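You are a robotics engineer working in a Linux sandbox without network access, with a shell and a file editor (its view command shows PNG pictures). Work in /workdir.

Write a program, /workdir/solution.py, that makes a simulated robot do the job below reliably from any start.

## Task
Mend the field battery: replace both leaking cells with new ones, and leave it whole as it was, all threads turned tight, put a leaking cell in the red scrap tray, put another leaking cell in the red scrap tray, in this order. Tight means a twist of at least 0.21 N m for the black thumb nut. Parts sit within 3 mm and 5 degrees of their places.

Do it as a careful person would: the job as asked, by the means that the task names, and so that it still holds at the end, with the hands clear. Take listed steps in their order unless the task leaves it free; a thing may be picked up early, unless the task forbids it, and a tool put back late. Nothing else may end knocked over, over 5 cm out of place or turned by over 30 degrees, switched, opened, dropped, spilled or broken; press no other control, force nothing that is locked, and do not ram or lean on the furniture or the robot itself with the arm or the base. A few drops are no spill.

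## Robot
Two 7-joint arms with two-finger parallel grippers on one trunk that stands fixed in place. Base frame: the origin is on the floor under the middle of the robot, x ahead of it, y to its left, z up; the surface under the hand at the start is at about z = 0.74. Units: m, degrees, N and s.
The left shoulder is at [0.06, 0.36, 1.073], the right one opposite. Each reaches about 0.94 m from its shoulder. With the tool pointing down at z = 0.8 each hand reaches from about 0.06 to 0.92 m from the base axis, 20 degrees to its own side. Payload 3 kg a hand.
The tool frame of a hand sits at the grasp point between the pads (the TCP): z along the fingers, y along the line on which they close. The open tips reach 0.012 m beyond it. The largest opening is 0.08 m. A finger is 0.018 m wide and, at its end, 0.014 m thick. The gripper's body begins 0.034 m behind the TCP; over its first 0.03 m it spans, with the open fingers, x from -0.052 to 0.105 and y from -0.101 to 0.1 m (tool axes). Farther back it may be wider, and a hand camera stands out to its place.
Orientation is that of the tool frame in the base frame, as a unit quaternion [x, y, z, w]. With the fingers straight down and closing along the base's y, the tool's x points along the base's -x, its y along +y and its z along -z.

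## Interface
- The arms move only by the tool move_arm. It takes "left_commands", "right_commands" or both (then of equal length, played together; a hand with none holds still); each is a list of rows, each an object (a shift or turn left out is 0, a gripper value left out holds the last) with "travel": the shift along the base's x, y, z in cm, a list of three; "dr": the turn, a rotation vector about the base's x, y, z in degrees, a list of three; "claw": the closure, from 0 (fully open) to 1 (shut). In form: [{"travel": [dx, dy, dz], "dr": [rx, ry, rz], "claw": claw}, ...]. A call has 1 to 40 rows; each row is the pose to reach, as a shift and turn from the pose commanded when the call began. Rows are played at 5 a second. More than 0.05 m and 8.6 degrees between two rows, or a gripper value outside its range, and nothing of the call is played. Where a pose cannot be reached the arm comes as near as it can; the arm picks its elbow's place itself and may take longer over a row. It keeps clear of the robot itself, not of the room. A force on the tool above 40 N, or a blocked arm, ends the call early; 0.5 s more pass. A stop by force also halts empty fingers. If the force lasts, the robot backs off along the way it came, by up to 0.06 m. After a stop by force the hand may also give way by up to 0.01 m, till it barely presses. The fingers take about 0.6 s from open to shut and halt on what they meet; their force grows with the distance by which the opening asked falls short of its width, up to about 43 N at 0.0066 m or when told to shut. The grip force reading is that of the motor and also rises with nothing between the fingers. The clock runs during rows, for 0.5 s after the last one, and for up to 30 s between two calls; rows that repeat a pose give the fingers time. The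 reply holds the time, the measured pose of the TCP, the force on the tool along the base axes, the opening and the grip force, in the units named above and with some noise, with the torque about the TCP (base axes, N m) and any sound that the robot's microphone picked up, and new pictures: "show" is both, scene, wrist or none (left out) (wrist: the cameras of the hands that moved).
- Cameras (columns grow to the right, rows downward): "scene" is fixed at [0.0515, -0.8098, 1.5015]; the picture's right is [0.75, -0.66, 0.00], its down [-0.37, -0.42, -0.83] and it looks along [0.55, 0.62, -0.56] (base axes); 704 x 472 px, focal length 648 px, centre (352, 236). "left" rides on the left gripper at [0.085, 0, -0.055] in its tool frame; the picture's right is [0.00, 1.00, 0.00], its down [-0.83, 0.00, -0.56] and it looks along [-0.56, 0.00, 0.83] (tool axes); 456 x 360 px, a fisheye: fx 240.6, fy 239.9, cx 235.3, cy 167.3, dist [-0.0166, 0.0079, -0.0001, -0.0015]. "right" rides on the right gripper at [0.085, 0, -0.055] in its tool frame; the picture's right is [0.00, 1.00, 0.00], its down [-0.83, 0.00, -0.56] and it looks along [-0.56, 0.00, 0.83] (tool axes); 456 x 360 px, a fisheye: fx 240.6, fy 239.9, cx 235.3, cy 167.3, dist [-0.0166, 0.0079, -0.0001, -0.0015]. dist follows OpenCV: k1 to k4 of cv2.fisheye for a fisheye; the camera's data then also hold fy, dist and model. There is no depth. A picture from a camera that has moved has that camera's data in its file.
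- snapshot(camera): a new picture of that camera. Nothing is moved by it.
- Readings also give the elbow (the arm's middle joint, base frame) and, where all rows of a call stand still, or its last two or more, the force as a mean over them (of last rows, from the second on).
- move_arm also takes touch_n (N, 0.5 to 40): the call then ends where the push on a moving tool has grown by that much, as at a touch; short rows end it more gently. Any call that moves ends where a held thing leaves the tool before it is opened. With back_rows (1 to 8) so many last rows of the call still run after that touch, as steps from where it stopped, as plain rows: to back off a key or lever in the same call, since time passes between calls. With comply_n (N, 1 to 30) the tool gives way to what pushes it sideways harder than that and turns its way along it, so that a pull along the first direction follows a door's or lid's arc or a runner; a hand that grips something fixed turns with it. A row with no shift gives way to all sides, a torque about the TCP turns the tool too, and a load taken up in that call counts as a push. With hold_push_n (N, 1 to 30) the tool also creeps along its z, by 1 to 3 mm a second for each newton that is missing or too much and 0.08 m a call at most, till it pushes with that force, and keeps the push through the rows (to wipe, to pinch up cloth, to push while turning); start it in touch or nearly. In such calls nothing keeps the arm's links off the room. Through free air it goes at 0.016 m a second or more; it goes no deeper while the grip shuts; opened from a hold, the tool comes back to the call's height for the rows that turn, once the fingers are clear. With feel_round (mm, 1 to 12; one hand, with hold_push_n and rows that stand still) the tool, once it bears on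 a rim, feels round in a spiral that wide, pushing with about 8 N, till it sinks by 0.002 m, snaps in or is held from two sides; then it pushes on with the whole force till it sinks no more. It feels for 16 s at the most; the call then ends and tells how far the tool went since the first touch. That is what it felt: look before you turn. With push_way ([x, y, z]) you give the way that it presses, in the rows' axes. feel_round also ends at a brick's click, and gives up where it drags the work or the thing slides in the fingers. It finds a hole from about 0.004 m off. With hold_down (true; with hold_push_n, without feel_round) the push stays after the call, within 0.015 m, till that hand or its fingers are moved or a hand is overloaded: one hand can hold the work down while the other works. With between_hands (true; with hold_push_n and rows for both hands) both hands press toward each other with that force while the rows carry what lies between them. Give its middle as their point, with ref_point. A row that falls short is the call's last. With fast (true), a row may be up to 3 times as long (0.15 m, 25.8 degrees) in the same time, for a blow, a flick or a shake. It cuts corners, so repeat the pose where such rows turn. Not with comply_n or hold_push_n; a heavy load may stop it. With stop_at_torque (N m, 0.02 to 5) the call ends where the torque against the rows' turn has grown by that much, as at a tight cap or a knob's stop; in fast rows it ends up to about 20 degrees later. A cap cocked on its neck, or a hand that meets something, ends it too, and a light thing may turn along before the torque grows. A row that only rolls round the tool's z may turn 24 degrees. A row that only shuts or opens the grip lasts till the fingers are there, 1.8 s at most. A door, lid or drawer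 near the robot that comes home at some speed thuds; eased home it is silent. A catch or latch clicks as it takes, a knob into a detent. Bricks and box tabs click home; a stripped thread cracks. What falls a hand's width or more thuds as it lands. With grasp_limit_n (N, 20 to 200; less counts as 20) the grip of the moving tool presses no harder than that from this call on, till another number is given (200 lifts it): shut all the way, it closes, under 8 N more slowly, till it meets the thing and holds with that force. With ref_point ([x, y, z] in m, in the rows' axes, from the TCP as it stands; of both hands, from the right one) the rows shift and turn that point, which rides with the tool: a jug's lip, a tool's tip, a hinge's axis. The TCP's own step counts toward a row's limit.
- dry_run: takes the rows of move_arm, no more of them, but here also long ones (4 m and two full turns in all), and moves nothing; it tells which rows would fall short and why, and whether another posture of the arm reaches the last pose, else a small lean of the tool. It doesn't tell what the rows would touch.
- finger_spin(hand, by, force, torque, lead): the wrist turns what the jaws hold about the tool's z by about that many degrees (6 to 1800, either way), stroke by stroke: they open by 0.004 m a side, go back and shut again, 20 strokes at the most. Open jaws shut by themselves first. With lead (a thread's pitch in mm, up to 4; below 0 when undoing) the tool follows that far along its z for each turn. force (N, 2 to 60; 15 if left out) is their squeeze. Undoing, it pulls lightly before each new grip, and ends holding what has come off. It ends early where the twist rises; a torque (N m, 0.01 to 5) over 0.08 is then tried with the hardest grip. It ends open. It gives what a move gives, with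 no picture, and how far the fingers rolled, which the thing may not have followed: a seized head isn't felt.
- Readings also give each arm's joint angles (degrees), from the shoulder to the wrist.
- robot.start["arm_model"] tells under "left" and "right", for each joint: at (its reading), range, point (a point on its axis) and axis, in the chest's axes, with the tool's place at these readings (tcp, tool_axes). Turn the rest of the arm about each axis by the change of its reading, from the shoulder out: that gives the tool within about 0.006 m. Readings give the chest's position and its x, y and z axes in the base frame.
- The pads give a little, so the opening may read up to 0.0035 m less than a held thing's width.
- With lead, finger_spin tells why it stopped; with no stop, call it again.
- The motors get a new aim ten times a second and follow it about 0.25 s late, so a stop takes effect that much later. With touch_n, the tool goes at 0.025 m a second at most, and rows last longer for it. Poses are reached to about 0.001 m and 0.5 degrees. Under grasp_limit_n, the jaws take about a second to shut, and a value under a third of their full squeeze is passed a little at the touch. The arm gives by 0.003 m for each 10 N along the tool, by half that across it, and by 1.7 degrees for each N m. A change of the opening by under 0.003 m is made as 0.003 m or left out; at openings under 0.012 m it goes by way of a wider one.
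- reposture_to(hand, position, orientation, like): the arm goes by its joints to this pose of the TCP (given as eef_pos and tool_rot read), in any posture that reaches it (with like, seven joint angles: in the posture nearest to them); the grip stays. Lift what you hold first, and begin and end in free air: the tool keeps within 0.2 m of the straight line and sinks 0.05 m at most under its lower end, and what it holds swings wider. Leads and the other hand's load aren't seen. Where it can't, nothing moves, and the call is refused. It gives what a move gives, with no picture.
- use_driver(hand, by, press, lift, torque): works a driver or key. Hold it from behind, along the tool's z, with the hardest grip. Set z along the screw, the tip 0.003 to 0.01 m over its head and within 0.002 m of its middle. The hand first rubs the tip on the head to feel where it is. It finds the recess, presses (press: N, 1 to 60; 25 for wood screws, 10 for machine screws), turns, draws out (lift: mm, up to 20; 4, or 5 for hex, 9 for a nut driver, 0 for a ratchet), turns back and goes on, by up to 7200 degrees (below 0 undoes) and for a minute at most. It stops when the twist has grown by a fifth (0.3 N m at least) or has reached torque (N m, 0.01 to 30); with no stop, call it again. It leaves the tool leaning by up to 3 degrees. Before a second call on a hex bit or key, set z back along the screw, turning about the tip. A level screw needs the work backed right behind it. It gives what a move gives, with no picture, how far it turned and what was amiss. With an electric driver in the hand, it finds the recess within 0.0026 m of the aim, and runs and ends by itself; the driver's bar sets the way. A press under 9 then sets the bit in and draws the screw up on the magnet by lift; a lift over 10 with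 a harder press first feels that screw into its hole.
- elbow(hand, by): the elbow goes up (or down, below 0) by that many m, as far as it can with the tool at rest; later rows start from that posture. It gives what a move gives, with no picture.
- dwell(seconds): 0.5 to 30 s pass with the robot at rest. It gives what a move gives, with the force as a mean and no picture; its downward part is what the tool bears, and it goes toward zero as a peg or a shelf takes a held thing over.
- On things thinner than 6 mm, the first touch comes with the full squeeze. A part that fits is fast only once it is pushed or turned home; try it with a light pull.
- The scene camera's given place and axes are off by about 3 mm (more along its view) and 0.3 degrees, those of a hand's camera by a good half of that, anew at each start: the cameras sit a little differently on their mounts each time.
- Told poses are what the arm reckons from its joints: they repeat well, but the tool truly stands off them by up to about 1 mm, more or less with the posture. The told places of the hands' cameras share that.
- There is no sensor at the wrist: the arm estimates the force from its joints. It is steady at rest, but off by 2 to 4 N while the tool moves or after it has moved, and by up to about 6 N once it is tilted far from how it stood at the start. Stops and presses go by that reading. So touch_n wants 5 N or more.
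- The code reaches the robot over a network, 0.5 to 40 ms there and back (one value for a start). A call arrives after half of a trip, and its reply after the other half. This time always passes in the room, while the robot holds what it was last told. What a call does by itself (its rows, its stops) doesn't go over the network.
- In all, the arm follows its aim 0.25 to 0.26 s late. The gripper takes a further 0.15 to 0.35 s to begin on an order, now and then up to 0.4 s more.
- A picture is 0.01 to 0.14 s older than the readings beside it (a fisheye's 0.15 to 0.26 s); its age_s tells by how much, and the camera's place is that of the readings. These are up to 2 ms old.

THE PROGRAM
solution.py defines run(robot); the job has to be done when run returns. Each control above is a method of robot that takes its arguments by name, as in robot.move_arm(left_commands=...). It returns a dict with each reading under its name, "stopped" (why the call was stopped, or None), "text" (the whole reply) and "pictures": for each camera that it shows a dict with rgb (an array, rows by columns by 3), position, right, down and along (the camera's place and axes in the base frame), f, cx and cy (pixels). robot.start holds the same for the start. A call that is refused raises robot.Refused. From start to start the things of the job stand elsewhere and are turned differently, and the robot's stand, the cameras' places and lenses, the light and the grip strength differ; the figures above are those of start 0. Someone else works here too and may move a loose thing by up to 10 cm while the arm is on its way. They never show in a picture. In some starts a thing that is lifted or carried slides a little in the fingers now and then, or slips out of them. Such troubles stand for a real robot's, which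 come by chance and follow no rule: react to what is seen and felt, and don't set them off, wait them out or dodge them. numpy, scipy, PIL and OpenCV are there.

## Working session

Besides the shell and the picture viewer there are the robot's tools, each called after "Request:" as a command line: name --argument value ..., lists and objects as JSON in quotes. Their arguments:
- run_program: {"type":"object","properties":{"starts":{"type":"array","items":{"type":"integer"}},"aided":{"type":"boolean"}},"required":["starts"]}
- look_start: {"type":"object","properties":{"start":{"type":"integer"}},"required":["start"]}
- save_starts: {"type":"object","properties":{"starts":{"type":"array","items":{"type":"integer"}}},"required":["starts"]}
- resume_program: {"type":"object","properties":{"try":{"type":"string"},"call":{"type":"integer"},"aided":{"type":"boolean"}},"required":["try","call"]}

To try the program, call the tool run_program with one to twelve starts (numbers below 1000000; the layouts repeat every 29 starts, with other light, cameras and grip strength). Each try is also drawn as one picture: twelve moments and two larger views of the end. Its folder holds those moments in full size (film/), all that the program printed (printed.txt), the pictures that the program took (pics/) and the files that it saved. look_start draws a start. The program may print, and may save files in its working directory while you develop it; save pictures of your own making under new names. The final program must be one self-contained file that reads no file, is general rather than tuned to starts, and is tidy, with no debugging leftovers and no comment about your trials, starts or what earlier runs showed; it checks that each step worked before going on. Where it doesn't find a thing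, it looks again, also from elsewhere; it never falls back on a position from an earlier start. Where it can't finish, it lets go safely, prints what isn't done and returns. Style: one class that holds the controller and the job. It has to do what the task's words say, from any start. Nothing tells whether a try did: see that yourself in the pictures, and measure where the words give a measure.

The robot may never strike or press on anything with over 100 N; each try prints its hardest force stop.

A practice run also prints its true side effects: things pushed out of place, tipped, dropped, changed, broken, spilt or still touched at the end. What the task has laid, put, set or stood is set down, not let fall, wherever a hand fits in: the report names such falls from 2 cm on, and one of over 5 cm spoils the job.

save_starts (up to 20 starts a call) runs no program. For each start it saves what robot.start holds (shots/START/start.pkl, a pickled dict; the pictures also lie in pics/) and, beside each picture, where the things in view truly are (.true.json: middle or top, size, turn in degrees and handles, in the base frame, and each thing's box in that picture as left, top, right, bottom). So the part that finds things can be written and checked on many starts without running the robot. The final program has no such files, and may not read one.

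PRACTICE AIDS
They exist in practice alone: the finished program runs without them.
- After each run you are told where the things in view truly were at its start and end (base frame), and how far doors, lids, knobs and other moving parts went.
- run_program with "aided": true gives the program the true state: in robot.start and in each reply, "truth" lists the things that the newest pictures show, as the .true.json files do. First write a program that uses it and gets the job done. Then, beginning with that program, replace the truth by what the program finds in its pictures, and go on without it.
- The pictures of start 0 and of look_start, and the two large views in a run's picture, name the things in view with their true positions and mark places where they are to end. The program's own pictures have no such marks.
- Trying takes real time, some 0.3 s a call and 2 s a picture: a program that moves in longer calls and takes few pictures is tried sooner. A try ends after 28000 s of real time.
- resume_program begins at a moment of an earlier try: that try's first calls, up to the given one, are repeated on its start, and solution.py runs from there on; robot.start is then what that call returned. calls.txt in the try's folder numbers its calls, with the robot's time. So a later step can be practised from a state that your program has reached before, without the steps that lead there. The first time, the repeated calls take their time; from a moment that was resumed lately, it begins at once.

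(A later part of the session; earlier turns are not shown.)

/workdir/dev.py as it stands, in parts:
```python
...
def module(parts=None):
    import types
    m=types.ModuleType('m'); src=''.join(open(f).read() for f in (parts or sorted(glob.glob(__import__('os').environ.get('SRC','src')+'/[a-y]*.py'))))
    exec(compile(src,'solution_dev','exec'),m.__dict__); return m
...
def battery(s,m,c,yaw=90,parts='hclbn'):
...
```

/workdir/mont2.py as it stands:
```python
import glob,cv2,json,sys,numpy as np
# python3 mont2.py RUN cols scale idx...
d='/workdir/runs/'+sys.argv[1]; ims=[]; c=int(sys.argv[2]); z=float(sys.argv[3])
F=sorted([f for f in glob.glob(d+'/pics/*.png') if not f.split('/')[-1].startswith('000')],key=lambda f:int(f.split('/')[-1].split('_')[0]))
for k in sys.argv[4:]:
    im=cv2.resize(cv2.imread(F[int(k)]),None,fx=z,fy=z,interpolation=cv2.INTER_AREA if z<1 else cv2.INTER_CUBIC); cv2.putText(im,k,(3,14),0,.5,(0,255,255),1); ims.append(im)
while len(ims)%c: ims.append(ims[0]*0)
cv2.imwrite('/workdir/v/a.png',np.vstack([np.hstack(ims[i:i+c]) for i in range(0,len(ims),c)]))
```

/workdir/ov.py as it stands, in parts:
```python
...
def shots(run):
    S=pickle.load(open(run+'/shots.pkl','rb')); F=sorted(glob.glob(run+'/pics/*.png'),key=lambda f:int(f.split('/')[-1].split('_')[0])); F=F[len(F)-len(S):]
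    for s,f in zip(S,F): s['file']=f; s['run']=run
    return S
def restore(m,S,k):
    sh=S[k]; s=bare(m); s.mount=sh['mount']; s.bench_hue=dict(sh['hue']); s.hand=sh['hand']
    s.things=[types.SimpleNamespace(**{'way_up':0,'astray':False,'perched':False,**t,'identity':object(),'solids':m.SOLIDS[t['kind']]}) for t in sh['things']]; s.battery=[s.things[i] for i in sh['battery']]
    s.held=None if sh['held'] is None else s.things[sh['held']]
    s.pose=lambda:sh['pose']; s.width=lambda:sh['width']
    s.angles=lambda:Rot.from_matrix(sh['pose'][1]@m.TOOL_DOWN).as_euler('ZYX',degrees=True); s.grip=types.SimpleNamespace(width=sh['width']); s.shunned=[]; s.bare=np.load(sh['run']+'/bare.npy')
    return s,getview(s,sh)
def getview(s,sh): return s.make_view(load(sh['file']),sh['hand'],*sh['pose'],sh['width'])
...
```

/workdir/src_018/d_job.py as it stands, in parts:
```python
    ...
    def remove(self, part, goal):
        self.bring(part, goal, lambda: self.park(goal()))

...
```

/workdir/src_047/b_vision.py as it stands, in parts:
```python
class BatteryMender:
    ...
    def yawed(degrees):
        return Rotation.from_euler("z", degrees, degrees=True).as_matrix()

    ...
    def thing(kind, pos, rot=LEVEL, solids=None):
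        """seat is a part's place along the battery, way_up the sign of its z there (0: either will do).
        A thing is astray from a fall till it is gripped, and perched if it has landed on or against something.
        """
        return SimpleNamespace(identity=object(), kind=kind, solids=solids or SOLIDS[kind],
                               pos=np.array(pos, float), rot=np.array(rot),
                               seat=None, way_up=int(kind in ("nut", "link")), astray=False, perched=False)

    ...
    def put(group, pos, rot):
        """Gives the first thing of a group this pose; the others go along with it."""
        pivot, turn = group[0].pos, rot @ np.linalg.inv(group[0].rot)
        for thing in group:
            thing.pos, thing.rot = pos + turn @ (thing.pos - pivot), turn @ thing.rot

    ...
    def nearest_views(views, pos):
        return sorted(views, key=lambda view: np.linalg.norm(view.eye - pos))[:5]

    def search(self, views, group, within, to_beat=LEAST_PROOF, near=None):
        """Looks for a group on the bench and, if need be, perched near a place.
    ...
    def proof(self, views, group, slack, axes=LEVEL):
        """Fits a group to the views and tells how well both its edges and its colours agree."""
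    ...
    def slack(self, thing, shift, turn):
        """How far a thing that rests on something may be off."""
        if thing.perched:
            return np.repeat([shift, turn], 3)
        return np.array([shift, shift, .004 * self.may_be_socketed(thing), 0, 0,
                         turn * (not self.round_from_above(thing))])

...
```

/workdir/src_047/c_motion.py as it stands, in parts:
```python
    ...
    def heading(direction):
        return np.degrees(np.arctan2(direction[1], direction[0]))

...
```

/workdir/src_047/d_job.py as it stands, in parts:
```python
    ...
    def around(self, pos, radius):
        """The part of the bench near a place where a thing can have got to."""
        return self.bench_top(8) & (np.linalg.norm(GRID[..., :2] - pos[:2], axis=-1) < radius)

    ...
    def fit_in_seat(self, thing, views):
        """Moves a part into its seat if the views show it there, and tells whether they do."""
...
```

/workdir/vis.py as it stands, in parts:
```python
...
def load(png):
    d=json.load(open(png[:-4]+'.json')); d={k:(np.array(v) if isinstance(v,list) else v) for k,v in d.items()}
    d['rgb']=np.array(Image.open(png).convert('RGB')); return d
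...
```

```bash
cd /workdir; cat src/z_dev.py; cat lg.sh; ls runs | sed 's/_start.*//' | uniq -c | tail -22 | tr '\n' ';'
```

```text
# ---- development logging (not part of the final program) ----
import pickle, copy, traceback, time


class Dev(BatteryMender):
    NAMES = {"new cell": "blue dry cell", "leaking cell": "leaking cell", "nut": "black thumb nut", "link": "yellow cell link",
             "bar": "clamp bar", "tray": "red scrap tray", "holder": "clamp bar"}

    def __init__(self, robot):
        super().__init__(robot)
        self.log = open("log.txt", "w"); self.n = 0; self.truth = None; self.shots = []; self.quiet = 0
        dev = self

        class Spy:
            Refused = robot.Refused
            start = robot.start

            def __getattr__(s, name):
                def call(**kw):
                    r = getattr(robot, name)(**kw)
                    dev.n += 1
                    if name == "snapshot":
                        dev.truth = r.get("truth")
                    elif name == "dry_run":
                        if "short" in r["text"]: dev.say("  dry " + r["text"][:150])
                    else:
                        extra = [x for x in r["text"].split("\n") if not x.startswith(("t:", "left_", "right_", "chest", "left joints", "right joints", "stops so far"))]
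                        h = dev.hand
                        opt = {k: v for k, v in kw.items() if not k.endswith("commands") and k != "hand"}
                        rows = kw.get(h + "_commands", [{}])
                        ang = np.round(Rotation.from_matrix(Rotation.from_quat(r[h + "_tool_rot"]).as_matrix() @ TOOL_DOWN).as_euler("ZYX", degrees=True), 1).tolist()
                        dev.say(f"  {name[:4]} {h[0]} t{r['t']} {len(rows)}r {np.round(rows[-1].get('travel', []), 2).tolist()} {rows[-1].get('claw', '')} {opt or ''} -> {r[h + '_eef_pos']} {ang} F{r[h + '_wrist_force']} T{r[h + '_ft_torque'][2]} w{r[h + '_grip_width']} j7 {r[h + '_joint angles'][6]} {extra or ''}")
                    return r
                return call
        self.robot = Spy()

    def say(self, text):
        self.log.write(f"{self.n} {text}\n"); self.log.flush()

    def err(self, t):
        T = [x for x in self.truth or [] if x["name"] == self.NAMES[t.kind] and "centre" in x]
        if not T or t.kind == "holder": return ""
        c = t.pos + t.rot[:, 2] * (.0115 if t.kind == "link" else 0)
        x = min(T, key=lambda x: np.linalg.norm(x["centre"] - c))
        return f"err {np.round((c - x['centre']) * 1000, 1).tolist()} tilt {x['tilt']}"

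    def look(self):
        v = super().look()
        self.shots.append(dict(n=self.n, hand=self.hand, pose=self.pose(), width=self.width(), things=copy.deepcopy(self.things), truth=self.truth,
                               battery=[self.things.index(t) for t in self.battery if t in self.things], held=self.things.index(self.held) if self.held in self.things else None,
                               mount=copy.deepcopy(self.mount), hue=dict(self.bench_hue), position=v.told["position"], t=self.state["t"]))
        self.say(f"  look #{len(self.shots) - 1}")
        return v

    def proof(self, views, group, slack, axes=LEVEL):
        was = group[0].pos
        p = super().proof(views, group, slack, axes)
        if not self.quiet:
            t = group[0]
            self.say(f"  fit {t.kind} {p:.2f} at {np.round(t.pos, 4).tolist()} h{self.heading(t.rot[:, 0]):.1f} up {t.rot[2, 2]:.1f} moved {np.round((t.pos - was) * 1000, 1).tolist()} {self.err(t)}")
        return p

    def search(self, views, group, *a, **k):
        self.quiet += 1; t0 = time.process_time()
        ok = super().search(views, group, *a, **k)
        t = group[0]; was = t.pos, t.rot
        p = self.proof(self.nearest_views(views, t.pos), group, np.zeros(6)); self.put(group, *was)
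        self.quiet -= 1
        self.say(f"search {t.kind} {ok} {p:.2f} {'PERCHED ' * t.perched}{np.round(t.pos, 4).tolist()} up {t.rot[2, 2]:.2f} {self.err(t)} {time.process_time() - t0:.1f}s")
        return ok

    def fit_in_seat(self, thing, views):
        r = super().fit_in_seat(thing, views)
        self.say(f"seated {thing.kind} {r} {self.err(thing)}")
        return r

    def check_grip(self, view):
        self.quiet += 1
        p = super().check_grip(view)
        self.quiet -= 1
        self.say(f"  grip {self.held.kind} {p:.2f} {np.round(self.grip.pos * 1000, 1).tolist()} pitch {self.grip.pitch:.1f} tilt {self.grip.tilt:.1f} {self.err(self.held)}")
        return p

    def choose_grasp(self, thing):
        t0 = time.process_time(); g = super().choose_grasp(thing)
        self.say(f"  grasp {np.round((g.tcp - thing.pos) * 1000).tolist()} {np.round(g.angles).tolist()} w{g.width} o{g.opening:.3f} gap {g.gap:.3f} easy {g.easy} merit {g.merit:.3f} {time.process_time() - t0:.1f}s")
        return g

    def run(self):
        try:
            super().run()
        except Exception:
            self.say(traceback.format_exc()); raise
        finally:
            pickle.dump([{**s, "things": [vars(t) for t in s["things"]]} for s in self.shots], open("shots.pkl", "wb"))
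            np.save("bare.npy", self.bare)
            print("t", self.state["t"], "cpu", round(time.process_time()))


def _traced(name):
    def method(self, *a, **k):
        self.say(f"{name} {' '.join(getattr(x, 'kind', '') for x in a)} {self.held.kind if self.held else ''} [{self.hand}] t{self.state['t']}")
        try:
            return getattr(BatteryMender, name)(self, *a, **k)
        except RuntimeError as e:
            self.say(f"!! {name}: {e}"); raise
        except Exception:
            self.say(traceback.format_exc()); raise
    return method


for _name in ("take", "park", "seat", "scrap", "tighten", "unscrew", "recover", "calibrate", "run_down", "read_cells", "drag", "shove", "mend", "take_stock"):
    if hasattr(BatteryMender, _name): setattr(Dev, _name, _traced(_name))


def run(robot):
    Dev(robot).run()
#!/bin/bash
# lg.sh run from to [m]  (m: with moves)
if [ "$4" = m ]; then awk -v a=$2 -v b=$3 '$1>=a && $1<=b' runs/$1/log.txt | sed 's/move //; s/  */ /g; s/, /,/g' | cut -c1-170
else awk -v a=$2 -v b=$3 '$1>=a && $1<=b' runs/$1/log.txt | grep -v "^[0-9]*   \(move\|dry\)" | sed 's/  */ /g; s/, /,/g' | cut -c1-150; fi
      1 034;      1 035;      6 036;      1 037;      1 038;      1 039;      1 040;      8 041;     12 042;     12 043;     12 044;      6 045;     12 046;     12 047;      1 048;      1 049;      1 050;      1 051;      1 052;      1 053;      1 054;      1 055;# notes (dev only)
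```

```bash
cd /workdir
cat runs/04[35]_*/log.txt runs/036_*/log.txt | grep " grip " | awk '{k=$3; if ($3=="new"||$3=="leaking") k=$3"_cell"; for(i=1;i<=NF;i++) if($i=="pitch") p=$(i+1); a=(p<0?-p:p); n[k]++; if(a>1) b[k]++; if (a>2.5) c[k]++} END{for(k in n) print k, n[k], b[k]+0, c[k]+0}'
grep -H " grip " runs/04[35]_*/log.txt runs/036_*/log.txt | awk '{for(i=1;i<=NF;i++) if($i=="pitch") p=$(i+1); a=(p<0?-p:p); if(a>1) print}' | sed 's/runs.//; s/.log.txt//; s/  */ /g' | cut -c1-150
```

```text
nut 160 30 1
leaking_cell 100 17 14
link 79 6 1
new_cell 106 13 6
bar 79 0 0
043_start43:198 grip link 0.62 [0.1, -0.5, 7.6] pitch -2.0 tilt 0.1 err [-0.1, 0.8, -0.8] tilt 0
043_start44:90 grip nut 0.73 [0.0, 0.3, 5.7] pitch -2.5 tilt 0.1 err [-0.5, 0.1, 0.6] tilt 0
043_start44:198 grip link 0.64 [-0.5, -0.2, 7.9] pitch -2.5 tilt 0.1 err [0.4, 0.9, -0.3] tilt 0
043_start44:395 grip link 0.61 [17.6, -0.1, 5.3] pitch -39.0 tilt 41.2 err [0.8, 1.2, 0.5] tilt 41
043_start44:542 grip nut 0.88 [-0.4, -0.0, 6.8] pitch -1.8 tilt 0.0 err [-0.1, 0.9, -0.1] tilt 0
043_start44:545 grip nut 0.91 [-0.4, -0.1, 6.6] pitch -1.8 tilt 0.0 err [0.2, 0.9, 0.1] tilt 2
043_start44:810 grip leaking cell 0.72 [-0.1, 0.1, 22.8] pitch 3.5 tilt 0.0 err [0.3, -0.7, -0.4] tilt 180
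043_start49:422 grip nut 0.80 [-0.3, -0.0, 6.1] pitch -2.0 tilt 0.1 err [-0.6, 0.5, 0.9] tilt 0
043_start49:425 grip nut 0.93 [-0.4, -0.0, 6.3] pitch -2.0 tilt 0.1 err [-0.2, 1.0, 0.4] tilt 2
043_start49:569 grip leaking cell 0.71 [0.1, 0.1, 23.2] pitch 3.2 tilt 0.1 err [-0.1, -0.2, -0.9] tilt 180
043_start50:287 grip new cell 0.79 [-1.0, 0.2, 21.4] pitch 1.2 tilt 0.1 err [0.2, -1.0, 0.7] tilt 0
043_start52:467 grip nut 0.76 [-0.4, -0.3, 5.7] pitch -2.2 tilt 0.1 err [0.7, 1.0, -0.1] tilt 0
043_start52:470 grip nut 0.90 [-0.3, -0.4, 6.7] pitch -2.2 tilt 0.1 err [0.6, 0.5, -0.5] tilt 2
043_start53:90 grip nut 0.84 [-0.2, 0.1, 6.5] pitch -1.5 tilt 0.1 err [-0.1, -0.7, 0.1] tilt 0
043_start53:318 grip new cell 0.62 [-4.1, 0.4, 22.1] pitch 7.8 tilt 0.1 err [0.2, 1.1, -0.9] tilt 179
043_start53:321 grip new cell 0.61 [-4.0, 0.5, 21.5] pitch 7.8 tilt 0.1 err [-0.7, 0.9, -0.6] tilt 180
043_start53:496 grip nut 0.71 [0.5, 0.2, 5.9] pitch -2.0 tilt 0.0 err [-0.4, -0.3, 0.2] tilt 0
043_start53:499 grip nut 0.91 [0.5, 0.2, 5.7] pitch -2.0 tilt 0.0 err [-0.6, -0.0, 0.2] tilt 2
043_start53:662 grip leaking cell 0.81 [-12.4, -0.0, -6.9] pitch -31.8 tilt 18.6 err [1.2, -0.2, 2.2] tilt 161
043_start53:670 grip leaking cell 0.75 [-12.2, -0.0, -6.5] pitch -32.0 tilt 18.4 err [0.6, -0.5, 2.1] tilt 161
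043_start54:426 grip nut 0.83 [-1.0, 0.1, 6.1] pitch -2.5 tilt 0.1 err [0.1, 0.5, -0.1] tilt 0
043_start54:429 grip nut 0.81 [-1.0, 0.3, 6.5] pitch -2.5 tilt 0.1 err [0.4, 0.5, -0.6] tilt 2
043_start54:580 grip leaking cell 0.58 [9.7, -0.2, 9.1] pitch -46.0 tilt 9.3 err [-0.0, 0.2, 1.1] tilt 171
043_start55:198 grip link 0.70 [0.1, 0.4, 7.1] pitch -1.8 tilt 0.0 err [-0.3, 2.1, -1.1] tilt 1
043_start55:407 grip nut 0.72 [-0.0, 0.2, 5.6] pitch -2.0 tilt 0.1 err [-0.7, -0.6, 1.1] tilt 0
043_start55:410 grip nut 0.74 [-0.0, 0.3, 5.8] pitch -2.0 tilt 0.1 err [-1.1, -0.3, 1.1] tilt 2
043_start55:653 grip leaking cell 0.58 [-0.5, -0.2, 22.9] pitch 3.5 tilt 0.0 err [1.4, 0.1, -0.2] tilt 0
043_start56:356 grip nut 0.91 [-0.8, 0.3, 6.1] pitch -1.8 tilt 0.0 err [0.2, -0.3, -0.0] tilt 0
043_start56:359 grip nut 0.90 [-0.9, 0.3, 5.8] pitch -1.8 tilt 0.0 err [-0.3, -0.4, 0.1] tilt 2
043_start56:364 grip nut 0.84 [-0.9, 0.4, 5.6] pitch -1.8 tilt 0.0 err [-0.5, -0.9, 0.9] tilt 2
043_start56:583 grip leaking cell 0.74 [0.1, -0.3, 21.8] pitch 4.0 tilt 0.1 err [0.4, 0.4, 0.0] tilt 179
043_start57:483 grip nut 0.82 [0.1, 0.3, 5.8] pitch -1.5 tilt 0.1 err [0.3, -0.1, 0.6] tilt 0
043_start57:486 grip nut 0.91 [0.1, 0.4, 6.3] pitch -1.5 tilt 0.1 err [0.0, -0.0, 0.1] tilt 2
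043_start58:288 grip new cell 0.73 [-15.9, 0.5, 15.2] pitch -34.0 tilt 101.2 err [-0.2, 7.3, 0.6] tilt 79
043_start58:314 grip new cell 0.87 [-12.0, 0.6, 8.6] pitch 54.8 tilt 5.3 err [0.7, 0.5, -0.3] tilt 6
043_start58:630 grip leaking cell 0.66 [-0.3, -0.5, 21.7] pitch 3.5 tilt 0.0 err [-0.2, 0.5, -0.4] tilt 180
043_start59:427 grip nut 0.76 [-0.2, 0.3, 4.9] pitch -2.2 tilt 0.1 err [-0.4, 0.5, 0.8] tilt 0
043_start59:430 grip nut 0.86 [-0.2, 0.4, 5.4] pitch -2.2 tilt 0.1 err [-0.2, 0.0, 0.5] tilt 2
045_start43:90 grip nut 0.72 [-0.4, 0.2, 5.8] pitch -2.5 tilt 0.1 err [-1.4, -0.2, 1.2] tilt 0
045_start43:198 grip link 0.64 [-0.4, -0.4, 7.3] pitch -2.0 tilt 0.1 err [0.5, -0.1, -0.2] tilt 0
045_start50:239 grip leaking cell 0.80 [-0.2, 0.2, 26.2] pitch 1.2 tilt 0.1 err [0.7, -0.5, -0.1] tilt 0
045_start50:287 grip new cell 0.78 [-0.2, 0.3, 22.3] pitch 1.2 tilt 0.0 err [0.9, -0.6, 0.1] tilt 0
045_start57:220 grip leaking cell 0.73 [-0.8, -0.2, 22.4] pitch 3.8 tilt 0.0 err [0.1, 0.3, 0.4] tilt 180
045_start60:134 grip nut 0.73 [2.6, -0.1, 10.2] pitch 49.2 tilt 105.6 err [0.1, 1.3, -2.1] tilt 106
045_start60:242 grip link 0.69 [-0.3, -0.1, 6.4] pitch -1.8 tilt 0.1 err [0.2, 1.5, 0.3] tilt 0
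045_start60:402 grip nut 0.61 [0.1, -0.2, 6.2] pitch -2.0 tilt 0.1 err [-0.0, 0.3, 0.2] tilt 0
045_start60:405 grip nut 0.60 [0.1, -0.3, 6.1] pitch -2.0 tilt 0.1 err [0.0, -0.1, 0.2] tilt 2
045_start60:410 grip nut 0.63 [0.1, -0.4, 8.1] pitch -2.0 tilt 0.1 err [0.5, 0.2, 1.0] tilt 4
045_start60:652 grip leaking cell 0.58 [-1.0, 0.0, 21.7] pitch 4.5 tilt 0.1 err [-0.2, -0.3, -0.3] tilt 0
045_start61:424 grip nut 0.89 [-1.2, 0.1, 5.6] pitch -1.8 tilt 0.1 err [-0.2, -0.3, 0.0] tilt 0
045_start61:570 grip leaking cell 0.69 [0.2, -0.1, 23.3] pitch 3.8 tilt 0.0 err [0.4, -0.3, -1.5] tilt 179
045_start67:90 grip nut 0.87 [-0.8, 0.2, 5.8] pitch -1.8 tilt 0.1 err [-0.3, 0.3, 0.2] tilt 0
045_start67:155 grip nut 0.77 [-0.2, -0.0, 6.3] pitch -2.0 tilt 0.0 err [-0.0, 0.1, 0.2] tilt 0
036_start25:284 grip new cell 0.64 [-0.5, 0.5, 20.9] pitch 1.5 tilt 0.0 err [0.8, -1.6, -0.8] tilt 1
036_start25:287 grip new cell 0.75 [-0.5, 0.4, 20.8] pitch 2.2 tilt 0.1 err [1.2, -1.2, -0.5] tilt 1
036_start25:292 grip new cell 0.87 [-0.4, 0.4, 20.7] pitch 2.2 tilt 0.1 err [0.6, -0.9, -0.5] tilt 2
036_start25:599 grip leaking cell 0.57 [-0.2, 0.4, 21.6] pitch 4.0 tilt 0.0 err [-0.9, 1.3, 0.8] tilt 0
036_start26:574 grip leaking cell 0.63 [0.0, 0.2, 21.5] pitch 1.5 tilt 0.0 err [-0.0, 0.5, 1.1] tilt 180
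036_start28:218 grip leaking cell 0.67 [0.1, -0.3, 21.6] pitch 3.8 tilt 0.1 err [-0.3, 0.3, -0.2] tilt 179
036_start28:397 grip new cell 0.90 [-0.1, 0.5, 1.5] pitch 65.8 tilt 19.0 err [0.4, 0.2, -0.5] tilt 19
036_start28:407 grip new cell 0.83 [-4.6, 0.4, 3.3] pitch 69.8 tilt 15.0 err [0.5, 1.3, -1.1] tilt 21
036_start28:455 grip new cell 0.81 [-0.2, 0.7, 21.3] pitch 1.2 tilt 0.1 err [1.2, -0.9, 0.6] tilt 0
036_start28:460 grip new cell 0.83 [-0.3, 0.7, 21.3] pitch 1.2 tilt 0.1 err [0.9, -0.9, 0.7] tilt 1
036_start31:155 grip nut 0.84 [-0.0, 0.1, 7.1] pitch -2.2 tilt 0.0 err [-0.7, -0.3, 0.8] tilt 0
036_start31:573 grip leaking cell 0.65 [-0.4, 0.2, 22.4] pitch 3.2 tilt 0.1 err [0.7, -0.3, 0.6] tilt 180
036_start31:596 grip leaking cell 0.61 [-0.7, 0.0, 21.5] pitch 1.2 tilt 0.1 err [-0.2, -0.3, 1.0] tilt 0
```

```bash
cd /workdir; cat t21.py; sed -n 1,60p t15.py; cat build.sh; cat ed.py; nproc
```

```text
# first survey again, for every logged run: orientation of the spares and the votes for it
from ov import *
import sys,types
m=module()
runs=sorted(glob.glob('runs/04[0135]_start*')+glob.glob('runs/03[6-9]_start*'))
seen=set()
runs=[r for r in runs if not (r.split('start')[1] in seen or seen.add(r.split('start')[1]))]
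for run in runs[int(sys.argv[1])::2]:
    try: S=shots(run); s,_=restore(m,S,4)
    except Exception: continue
    if len(s.things)<15: continue
    s.bench_hue={}; s.mount={h:np.zeros(6) for h in m.SIDES}
    V=[getview(s,S[k]) for k in range(4)]
    s.things=[t for t in s.things if t in s.battery or t.kind!='new cell']
    T=[x for k in range(4) for x in S[k]['truth'] or [] if x['name']=='blue dry cell' and 'centre' in x]
    if not T: continue
    out=[]
    for _ in range(2):
        t=s.thing('new cell',(0,0,0)); ok=s.search(V,[t],s.bench_top()); s.things.append(t)
        x=min(T,key=lambda x:np.linalg.norm(x['centre']-t.pos))
        others=[o for o in s.things if o is not t]+[s.thing("socket",(*t.pos[:2],m.BENCH),solids=[(0,0,.03,.03,.03,0,.031)])]
        good=(t.rot[2,2]>.9 and x['tilt']<30) or (t.rot[2,2]<-.9 and x['tilt']>150)
        out.append(f"{'ok ' if good and ok else 'BAD'} {x['tilt']:3} d{np.linalg.norm(x['centre']-t.pos)*1000:.0f} v{s.band_votes(V,t,others)}")
    print(run[5:],' | '.join(out),flush=True)
# bench for locate(): every recovery in the given runs.  python3 t15.py list | python3 t15.py run [perched|all] [part]
from ov import *
import sys,time
m=module()
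N={"new cell": "blue dry cell", "leaking cell": "leaking cell", "nut": "black thumb nut", "link": "yellow cell link","bar": "clamp bar"}
def cen(o): return o.pos+o.rot[:,2]*.0115*(o.kind=='link')
def case(run,a,b):
    S=shots(run); s,_=restore(m,S,b); return S,s
if sys.argv[1]=='list':
    C=[]
    for run in sorted(glob.glob('runs/02[2-5]_start*')+glob.glob('runs/03[6]_start*')+glob.glob('runs/04[1-9]_start*')):
        try: L=open(run+'/log.txt').read().split('\n'); S=shots(run)
        except Exception: continue
        for i,l in enumerate(L):
            w=l.split()
            if len(w)>2 and w[1]=='recover':
                looks=[]
                for x in L[i+1:]:
                    if ' look #' in x: looks.append(int(x.split('#')[1]))
                    elif not (' move ' in x or ' dry ' in x): break
                if len(looks)<6: continue
                kind=next(k for k in N if l.split('recover ')[1].startswith(k))
                try: s,_=restore(m,S,looks[-1])
                except Exception as e: continue
                ts=[k for k,t in enumerate(s.things) if t.kind==kind and t.astray]
                if len(ts)!=1: continue
                t=s.things[ts[0]]
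                T=[x for k in looks[::-1] for x in S[k]['truth'] or [] if x['name']==N[kind] and 'centre' in x and all(np.linalg.norm(cen(o)-x['centre'])>.012 for o in s.things if o.kind==kind and o is not t)]
                if not T or T[0]['centre'][2]<.7: continue
                c,tilt=T[0]['centre'],T[0]['tilt']
                if any(r==run and np.linalg.norm(np.array(c)-c2)<.003 for r,_,_,_,_,c2,_,_ in C): continue
                plain=c[2]<{'bar':.757,'nut':.757,'link':.762}.get(kind,.7725) and min(abs(tilt-x) for x in (0,90,180)+((120,149) if kind=='link' else ()))<3
                C.append((run,kind,ts[0],looks[0],looks[-1],c,tilt,plain))
    pickle.dump(C,open('cases.pkl','wb')); print(len(C),sum(not c[-1] for c in C))
else:
    C=pickle.load(open('cases.pkl','rb')); C=[c for c in C if sys.argv[2]=='all' or c[-1]==(sys.argv[2]=='plain')]
    if len(sys.argv)>3: C=C[int(sys.argv[3])::2]
    bad=0;t0=time.time()
    for run,kind,k,a,b,c,tilt,plain in C:
        S,s=case(run,a,b); V=[getview(s,S[j]) for j in range(a,b+1)]; t=s.things[k]; s.held=None
        if t in s.battery: s.battery.remove(t)
        s.things.remove(t); s.proof(s.nearest_views(V,s.battery[0].pos),s.battery,s.slack(s.battery[0],.003,3)); s.things.append(t)
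        seated=s.fit_in_seat(t,V); ok=seated or s.search(V,[t],s.around(t.pos,.6),near=t.pos)
        e=np.linalg.norm(cen(t)-c)*1000; p=s.proof(s.nearest_views(V,t.pos),[t],np.zeros(6)); tl=np.degrees(np.arccos(np.clip(t.rot[2,2],-1,1)))
        dt=abs(tl-tilt) if kind in('nut','link','new cell') else min(abs(tl-tilt),abs(180-tl-tilt))
        good=ok and e<5 and dt<12; bad+=not good
        if not good or 'v' in sys.argv[2:]: print(run[5:],kind,a,b,c,tilt,'seated'*seated,ok,f'e{e:.0f} tilt {tl:.0f} p{p:.2f}',flush=True)
    print(len(C),'bad',bad,round(time.time()-t0))
#!/bin/bash
cd /workdir; cat src/[a-y]*.py > solution.py
if [ "$1" = dev ]; then cat src/z_dev.py $2 >> solution.py; fi
python3 -m py_compile solution.py && wc -l solution.py
def sub(p,old,new):
    s=open(p).read(); assert s.count(old)==1,(p,s.count(old),old); open(p,'w').write(s.replace(old,new))
def block(p,a,b,new):
    s=open(p).read(); i=s.index(a); j=s.index(b,i); open(p,'w').write(s[:i]+new+s[j:])
V='src/b_vision.py'; J='src/d_job.py'; H='src/a_head.py'; M='src/c_motion.py'; Z='src/z_dev.py'
2
```

```bash
cd /workdir; cat ov.py | head -50; cat > t22.py <<'E'
# check_grip: fit with and without swing, for priors turned by some degrees about the fingers
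from ov import *
import sys,itertools
from scipy.spatial.transform import Rotation as R
m=module(); out=[]
for run in sorted(glob.glob('runs/04[35]_start*'))[int(sys.argv[1])::2]:
    L=open(run+'/log.txt').read().split('\n'); S=shots(run)
    for i,l in enumerate(L):
        if ' grip ' not in l: continue
        k=next(int(x.split('#')[1]) for x in L[i::-1] if ' look #' in x)
        s,_=restore(m,S,k); v=getview(s,S[k]); t=s.things[S[k]['held']]; s.held=t
        if t.kind=='bar' or abs(t.rot[2,2])<.9995: continue
        tcp,tool=S[k]['pose']; axes=s.yawed(s.heading(-tool[:,0])); pos0,rot0=t.pos,t.rot
        for th in (0,-4,4,-8,8):
            turn=R.from_rotvec(axes[:,1]*np.radians(th)).as_matrix(); pos,rot=tcp+turn@(pos0-tcp),turn@rot0
            row=[]
            for swing in (0,3):
                fits=[]
                for slid in (0,.004,.008,.012):
                    s.put([t],pos-slid*m.UP,rot)
                    p=s.proof([v],[t],np.array([.0003,.0003,.003,0,swing,.2]),axes)
                    z=t.rot[:,2]*np.sign(t.rot[2,2])
                    fits.append((p-5*slid,np.degrees(np.arcsin(z@axes[:,0]))))
                row+=list(max(fits))
            out.append((run[5:],k,t.kind,int(np.sign(rot0[2,2])),th,*row))
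pickle.dump(out,open(f't22_{sys.argv[1]}.pkl','wb'))
E
(python3 t22.py 0 & python3 t22.py 1; wait) 2>&1 | tail; python3 - <<'E'
import pickle,numpy as np
O=pickle.load(open('/workdir/t22_0.pkl','rb'))+pickle.load(open('/workdir/t22_1.pkl','rb'))
for kind in ('leaking cell','new cell','nut','link'):
    for th in (0,-4,4,-8,8):
        A=np.array([o[5:] for o in O if o[2]==kind and o[4]==th])
        q=lambda x:np.percentile(x,[0,5,50,95,100]).round(2)
        print(kind,th,len(A),'stiff',q(A[:,0]),'gain',q(A[:,2]-A[:,0]),'angle',q(A[:,3]).round(1))
E
```

```text
# python3 ov.py RUN out.png cols zoom shot... : overlays of the model as it stood when the NEXT picture was taken (or 'p' suffix: prior)
from dev import *
import sys,types
def shots(run):
    S=pickle.load(open(run+'/shots.pkl','rb')); F=sorted(glob.glob(run+'/pics/*.png'),key=lambda f:int(f.split('/')[-1].split('_')[0])); F=F[len(F)-len(S):]
    for s,f in zip(S,F): s['file']=f; s['run']=run
    return S
def restore(m,S,k):
    sh=S[k]; s=bare(m); s.mount=sh['mount']; s.bench_hue=dict(sh['hue']); s.hand=sh['hand']
    s.things=[types.SimpleNamespace(**{'way_up':0,'astray':False,'perched':False,**t,'identity':object(),'solids':m.SOLIDS[t['kind']]}) for t in sh['things']]; s.battery=[s.things[i] for i in sh['battery']]
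    s.held=None if sh['held'] is None else s.things[sh['held']]
    s.pose=lambda:sh['pose']; s.width=lambda:sh['width']
    s.angles=lambda:Rot.from_matrix(sh['pose'][1]@m.TOOL_DOWN).as_euler('ZYX',degrees=True); s.grip=types.SimpleNamespace(width=sh['width']); s.shunned=[]; s.bare=np.load(sh['run']+'/bare.npy')
    return s,getview(s,sh)
def getview(s,sh): return s.make_view(load(sh['file']),sh['hand'],*sh['pose'],sh['width'])
if __name__=='__main__':
    m=module(); run=sys.argv[1]; S=shots(run); ims=[]; z=float(sys.argv[4])
    for a in sys.argv[5:]:
        k=int(a.rstrip('cr')); s,v=restore(m,S,k)
        im=cv2.resize(paint(v),None,fx=2,fy=2) if a.endswith('c') else overlay(s,v,[] if a.endswith('r') else [[t] for t in s.things if np.linalg.norm(t.pos-v.eye)<.45])
        im=cv2.resize(im,None,fx=z/2,fy=z/2,interpolation=cv2.INTER_AREA); cv2.putText(im,a,(5,20),0,.6,(255,255,0),2); ims.append(im)
    sheet(ims,sys.argv[2],int(sys.argv[3]))
leaking cell 0 72 stiff [0.5  0.6  0.78 0.89 0.92] gain [-0.05 -0.04  0.02  0.12  0.27] angle [-4.3 -3.9 -0.6  0.5  1. ]
leaking cell -4 72 stiff [0.56 0.57 0.66 0.71 0.79] gain [-0.01  0.03  0.13  0.27  0.33] angle [-3.8 -2.3 -0.4  0.8  1. ]
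leaking cell 4 72 stiff [0.24 0.27 0.38 0.47 0.51] gain [0.05 0.1  0.25 0.46 0.48] angle [-4.8 -4.  -0.7  1.   1.6]
leaking cell -8 72 stiff [0.51 0.55 0.63 0.72 0.75] gain [-0.03 -0.02  0.04  0.12  0.14] angle [-10.6  -7.5  -6.1  -2.8  -2.4]
leaking cell 8 72 stiff [0.19 0.2  0.28 0.36 0.43] gain [-0.02 -0.    0.09  0.22  0.3 ] angle [-1.2  1.7  4.2  6.8  7.1]
new cell 0 76 stiff [0.56 0.64 0.75 0.84 0.88] gain [-0.05 -0.03  0.01  0.06  0.15] angle [-1.5 -1.   0.   1.2  1.5]
new cell -4 76 stiff [0.32 0.38 0.5  0.67 0.73] gain [-0.    0.04  0.18  0.32  0.39] angle [-5.7 -5.2 -1.1  0.4  1.3]
new cell 4 76 stiff [0.3  0.35 0.51 0.62 0.65] gain [-0.02  0.07  0.19  0.28  0.32] angle [-2.  -0.6  1.   1.8  2.2]
new cell -8 76 stiff [0.31 0.34 0.43 0.53 0.65] gain [-0.04 -0.01  0.07  0.26  0.34] angle [-11.8 -10.3  -5.6  -2.   -0.6]
new cell 8 76 stiff [0.25 0.27 0.4  0.51 0.54] gain [-0.02  0.02  0.14  0.29  0.32] angle [-0.5  0.1  3.1  6.4  9.7]
nut 0 122 stiff [0.5  0.65 0.86 0.96 0.98] gain [-0.09 -0.02  0.    0.12  0.19] angle [-1.1  0.1  0.9  2.1  2.4]
nut -4 122 stiff [0.49 0.55 0.64 0.72 0.87] gain [0.03 0.11 0.23 0.32 0.35] angle [-2.2 -1.  -0.   1.3  1.7]
nut 4 122 stiff [0.45 0.53 0.71 0.86 0.93] gain [-0.05 -0.01  0.14  0.26  0.34] angle [0.5 0.7 1.7 2.9 3.2]
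nut -8 122 stiff [0.43 0.46 0.54 0.67 0.72] gain [0.03 0.1  0.32 0.4  0.45] angle [-4.8 -3.5 -1.4 -0.1  0.5]
nut 8 122 stiff [0.31 0.37 0.47 0.63 0.68] gain [0.03 0.15 0.34 0.48 0.53] angle [1.4 1.5 2.7 4.2 5. ]
link 0 60 stiff [0.05 0.51 0.65 0.77 0.81] gain [-0.04 -0.02  0.01  0.11  0.19] angle [-1.6 -0.9  0.5  1.8  2.4]
link -4 60 stiff [0.04 0.45 0.57 0.67 0.69] gain [-0.01  0.01  0.13  0.22  0.24] angle [-5.8 -1.5 -0.1  1.   1.8]
link 4 60 stiff [0.05 0.46 0.56 0.64 0.68] gain [-0.05 -0.04  0.04  0.16  0.2 ] angle [-0.3  0.5  2.1  3.7  5.1]
link -8 60 stiff [0.06 0.35 0.46 0.61 0.65] gain [-0.04 -0.02  0.11  0.32  0.38] angle [-10.6  -9.3  -3.5  -0.1   0.2]
link 8 60 stiff [0.05 0.35 0.46 0.54 0.59] gain [-0.02 -0.    0.08  0.19  0.34] angle [1.1 1.6 4.  8.4 9.1]
```

```bash
cd /workdir; sed -n '300,325p' src/d_job.py; cat > t23.py <<'E'
# phantoms: after each logged recovery, look for one more thing of the kind
from ov import *
import sys,time
m=module()
def cen(o): return o.pos+o.rot[:,2]*.0115*(o.kind=='link')
C=pickle.load(open('cases.pkl','rb'))[int(sys.argv[1])::2]; out=[]
for run,kind,k,a,b,c,tilt,plain in C:
    S=shots(run); s,_=restore(m,S,b); V=[getview(s,S[j]) for j in range(a,b+1)]; t=s.things[k]; s.held=None
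    if t in s.battery: s.battery.remove(t)
    s.things.remove(t); s.proof(s.nearest_views(V,s.battery[0].pos),s.battery,s.slack(s.battery[0],.003,3)); s.things.append(t)
    near=t.pos
    seated=s.fit_in_seat(t,V); ok=seated or s.search(V,[t],s.around(t.pos,.6),near=t.pos)
    e=np.linalg.norm(cen(t)-c)*1000; p=s.proof(s.nearest_views(V,t.pos),[t],np.zeros(6))
    u=s.thing(kind,near); u.astray=True; s.things.append(u)
    ok2=s.search(V,[u],s.around(near,.6),.1,near=near); p2=s.proof(s.nearest_views(V,u.pos),[u],np.zeros(6)) if ok2 else 0
    out.append((run[5:],kind,e,p,t.perched,p2,u.perched,u.pos,np.linalg.norm(u.pos-t.pos),(u.pos-s.battery[0].pos)@s.battery[0].rot))
pickle.dump(out,open(f't23_{sys.argv[1]}.pkl','wb'))
E
(OMP_NUM_THREADS=1 python3 t23.py 0 & OMP_NUM_THREADS=1 python3 t23.py 1; wait) 2>&1 | tail; python3 - <<'E'
import pickle,numpy as np
O=pickle.load(open('/workdir/t23_0.pkl','rb'))+pickle.load(open('/workdir/t23_1.pkl','rb'))
for kind in ('leaking cell','new cell','nut','link','bar'):
    print(kind,'real',sorted(round(o[3]-.08*o[4],2) for o in O if o[1]==kind and o[2]<6))
    print('   phantom',sorted(round(o[5]-.08*o[6],2) for o in O if o[1]==kind and o[2]<6))
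for o in O:
    if o[2]<6 and o[5]-.08*o[6]>.3: print(o[0],o[1],round(o[5],2),o[6],o[7].round(3),round(o[8],3),o[9].round(3))
E
```

```text
        if thing.kind == "link":
            place[:2] = np.mean(cells + [place], 0)[:2]
        return place

    def seat(self):
        """Puts the held part in its place on the battery."""
        thing = self.held
        part, across = PARTS[thing.kind], self.battery[0].rot[:, 1]
        aside = -.07 * across * np.sign(across[0]) * (thing.kind == "bar")    # the bar hides what is right below it

        def aim(above, off=0, turn=0):
            yaw = self.across_battery() + turn
            if thing.kind in ("link", "bar"):
                yaw -= (self.heading(thing.rot[:, 0]) - self.angles()[0] + 90) % 180 - 90
            return self.carrying_pose(self.seat_place(thing) + above * UP + off, yaw)

        def check():
            view = self.look()
            if self.check_grip(view) < LEAST_PROOF / 2:
                raise RuntimeError(f"the {thing.kind} is not where the fingers took it")
            self.check_battery(view)
            if not self.grip.ready:
                raise RuntimeError(f"the {thing.kind} has swung in the fingers")

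        def gap():
            return thing.pos[2] - self.seat_place(thing)[2]
leaking cell real [np.float64(0.65), np.float64(0.65), np.float64(0.66), np.float64(0.67), np.float64(0.69), np.float64(0.73), np.float64(0.76), np.float64(0.77), np.float64(0.78), np.float64(0.78), np.float64(0.79), np.float64(0.79), np.float64(0.8), np.float64(0.81), np.float64(0.82), np.float64(0.83), np.float64(0.83), np.float64(0.84), np.float64(0.84), np.float64(0.87)]
   phantom [0.0, 0.0, 0.0, 0.0, 0.0, 0.0, 0.0, 0.0, 0.0, np.float64(0.23), np.float64(0.31), np.float64(0.37), np.float64(0.37), np.float64(0.4), np.float64(0.41), np.float64(0.44), np.float64(0.45), np.float64(0.5), np.float64(0.51), np.float64(0.55)]
new cell real [np.float64(0.54), np.float64(0.54), np.float64(0.56), np.float64(0.56), np.float64(0.57), np.float64(0.62), np.float64(0.64), np.float64(0.64), np.float64(0.64), np.float64(0.65), np.float64(0.66), np.float64(0.67), np.float64(0.76), np.float64(0.77), np.float64(0.77), np.float64(0.78), np.float64(0.79), np.float64(0.8), np.float64(0.82), np.float64(0.84), np.float64(0.84)]
   phantom [0.0, 0.0, 0.0, 0.0, 0.0, 0.0, 0.0, 0.0, 0.0, 0.0, 0.0, 0.0, 0.0, 0.0, 0.0, 0.0, 0.0, 0.0, 0.0, 0.0, 0.0]
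nut real [np.float64(0.31), np.float64(0.7), np.float64(0.72), np.float64(0.74), np.float64(0.81), np.float64(0.81), np.float64(0.82), np.float64(0.83), np.float64(0.84), np.float64(0.86), np.float64(0.87), np.float64(0.87), np.float64(0.88), np.float64(0.89), np.float64(0.92), np.float64(0.95)]
   phantom [0.0, 0.0, 0.0, 0.0, 0.0, np.float64(0.14), np.float64(0.29), np.float64(0.3), np.float64(0.32), np.float64(0.33), np.float64(0.33), np.float64(0.34), np.float64(0.37), np.float64(0.38), np.float64(0.41), np.float64(0.51)]
link real [np.float64(0.68), np.float64(0.68), np.float64(0.69), np.float64(0.7), np.float64(0.73), np.float64(0.73), np.float64(0.74), np.float64(0.74), np.float64(0.75), np.float64(0.75), np.float64(0.75), np.float64(0.79), np.float64(0.79), np.float64(0.79), np.float64(0.8), np.float64(0.8), np.float64(0.81), np.float64(0.81), np.float64(0.81), np.float64(0.82), np.float64(0.82), np.float64(0.82), np.float64(0.84), np.float64(0.85)]
   phantom [0.0, 0.0, 0.0, 0.0, 0.0, 0.0, 0.0, 0.0, 0.0, 0.0, 0.0, 0.0, 0.0, 0.0, np.float64(0.18), np.float64(0.21), np.float64(0.23), np.float64(0.28), np.float64(0.32), np.float64(0.33), np.float64(0.33), np.float64(0.33), np.float64(0.38), np.float64(0.38)]
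bar real [np.float64(0.71), np.float64(0.75), np.float64(0.78), np.float64(0.8), np.float64(0.82), np.float64(0.84), np.float64(0.88), np.float64(0.88), np.float64(0.89), np.float64(0.89), np.float64(0.9)]
   phantom [0.0, 0.0, 0.0, np.float64(0.11), np.float64(0.12), np.float64(0.2), np.float64(0.21), np.float64(0.23), np.float64(0.25), np.float64(0.29), np.float64(0.35)]
024_start16 leaking cell 0.37 False [ 0.749 -0.28   0.756] 0.555 [-0.229 -0.114  0.017]
024_start17 leaking cell 0.51 False [ 0.768 -0.125  0.756] 0.553 [-0.224 -0.136  0.017]
024_start18 leaking cell 0.44 False [ 0.637 -0.319  0.757] 0.366 [-0.318  0.045  0.017]
025_start23 leaking cell 0.37 False [ 0.686 -0.252  0.756] 0.333 [-0.305 -0.051  0.017]
025_start24 link 0.41 True [0.687 0.051 0.807] 0.051 [ 0.051 -0.002  0.067]
041_start32 nut 0.38 False [ 0.992 -0.596  0.755] 0.482 [-0.596 -0.36   0.015]
041_start34 nut 0.33 False [ 0.75  -0.242  0.748] 0.346 [-0.192 -0.067  0.008]
041_start34 leaking cell 0.55 False [ 0.773 -0.241  0.756] 0.234 [-0.192 -0.09   0.017]
041_start35 bar 0.43 True [0.513 0.021 0.756] 0.031 [-0.029  0.071  0.016]
041_start35 link 0.41 True [0.577 0.042 0.829] 0.129 [-0.008  0.007  0.089]
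041_start36 link 0.46 True [ 0.634 -0.103  0.807] 0.053 [-0.053  0.     0.067]
041_start38 nut 0.4 True [0.587 0.174 0.773] 0.093 [ 0.174 -0.001  0.033]
041_start38 leaking cell 0.39 True [0.633 0.125 0.775] 0.024 [ 0.126 -0.047  0.035]
024_start17 leaking cell 0.45 False [ 0.767 -0.125  0.756] 0.543 [-0.223 -0.134  0.017]
024_start18 nut 0.41 False [ 0.615 -0.256  0.748] 0.431 [-0.255  0.068  0.008]
024_start18 nut 0.34 False [ 0.611 -0.255  0.748] 0.385 [-0.254  0.07   0.008]
025_start19 link 0.41 True [ 0.585 -0.103  0.807] 0.053 [-0.053 -0.001  0.067]
025_start23 leaking cell 0.4 False [ 0.685 -0.252  0.756] 0.334 [-0.302 -0.05   0.017]
025_start24 leaking cell 0.5 False [ 0.652 -0.311  0.757] 0.291 [-0.311  0.033  0.017]
041_start33 link 0.4 True [0.578 0.017 0.821] 0.036 [-0.033  0.006  0.081]
041_start34 nut 0.45 True [0.671 0.117 0.779] 0.064 [0.168 0.014 0.039]
041_start34 nut 0.51 False [ 0.757 -0.186  0.747] 0.306 [-0.135 -0.074  0.008]
041_start35 link 0.46 True [ 0.591 -0.005  0.821] 0.057 [-0.056 -0.006  0.081]
041_start37 nut 0.3 False [ 0.611 -0.262  0.748] 0.358 [-0.261  0.071  0.008]
045_start57 leaking cell 0.41 False [ 0.645 -0.309  0.756] 0.338 [-0.309 -0.062  0.016]
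045_start60 nut 0.33 False [ 0.589 -0.254  0.747] 0.193 [-0.254  0.045  0.007]
```

```bash
cd /workdir; grep snapshot runs/044_start61/calls.txt | awk '{print NR-1, $0}' | sed -n '88,94p' | tr '\n' ';'; python3 mont2.py 044_start61 4 0.7 36 37 41 42 89 90 91 92; python3 - <<'E'
import glob,json
import numpy as np
F=sorted([f for f in glob.glob('/workdir/runs/044_start61/pics/*.png') if not f.split('/')[-1].startswith('000')],key=lambda f:int(f.split('/')[-1].split('_')[0]))
for i in (36,37,41,42,89,90,91,92):
    j=json.load(open(F[i][:-4]+'.json'))
    p=np.array(j['position']); r=np.array(j['right']); d=np.array(j['down']); a=np.array(j['along'])
    x=-0.83*d-0.56*a; z=-0.56*d+0.83*a
    print(i,F[i].split('/')[-1],(p-0.085*x+0.055*z).round(3),'yaw',round(np.degrees(np.arctan2(-x[1],-x[0]))),'pitch',round(np.degrees(np.arcsin(x[2])),1))
E
```

```text
87 539 869.1 s snapshot;88 542 872.3 s snapshot;89 581 909.3 s snapshot;90 586 916.2 s snapshot;91 589 919.9 s snapshot;92 595 928.0 s snapshot;93 598 931.2 s snapshot;36 255_left.png [0.4   0.288 0.912] yaw -45 pitch 0.2
37 260_left.png [0.399 0.287 0.822] yaw -45 pitch -0.3
41 277_left.png [0.399 0.399 0.918] yaw -90 pitch -0.6
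42 283_left.png [0.4   0.399 0.827] yaw -90 pitch 0.7
89 632_right.png [ 0.634 -0.159  0.871] yaw 40 pitch -0.3
90 637_left.png [0.398 0.289 0.873] yaw -60 pitch -0.3
91 640_left.png [0.398 0.288 0.821] yaw -60 pitch -0.2
92 646_left.png [0.399 0.27  0.93 ] yaw 90 pitch -0.4
```

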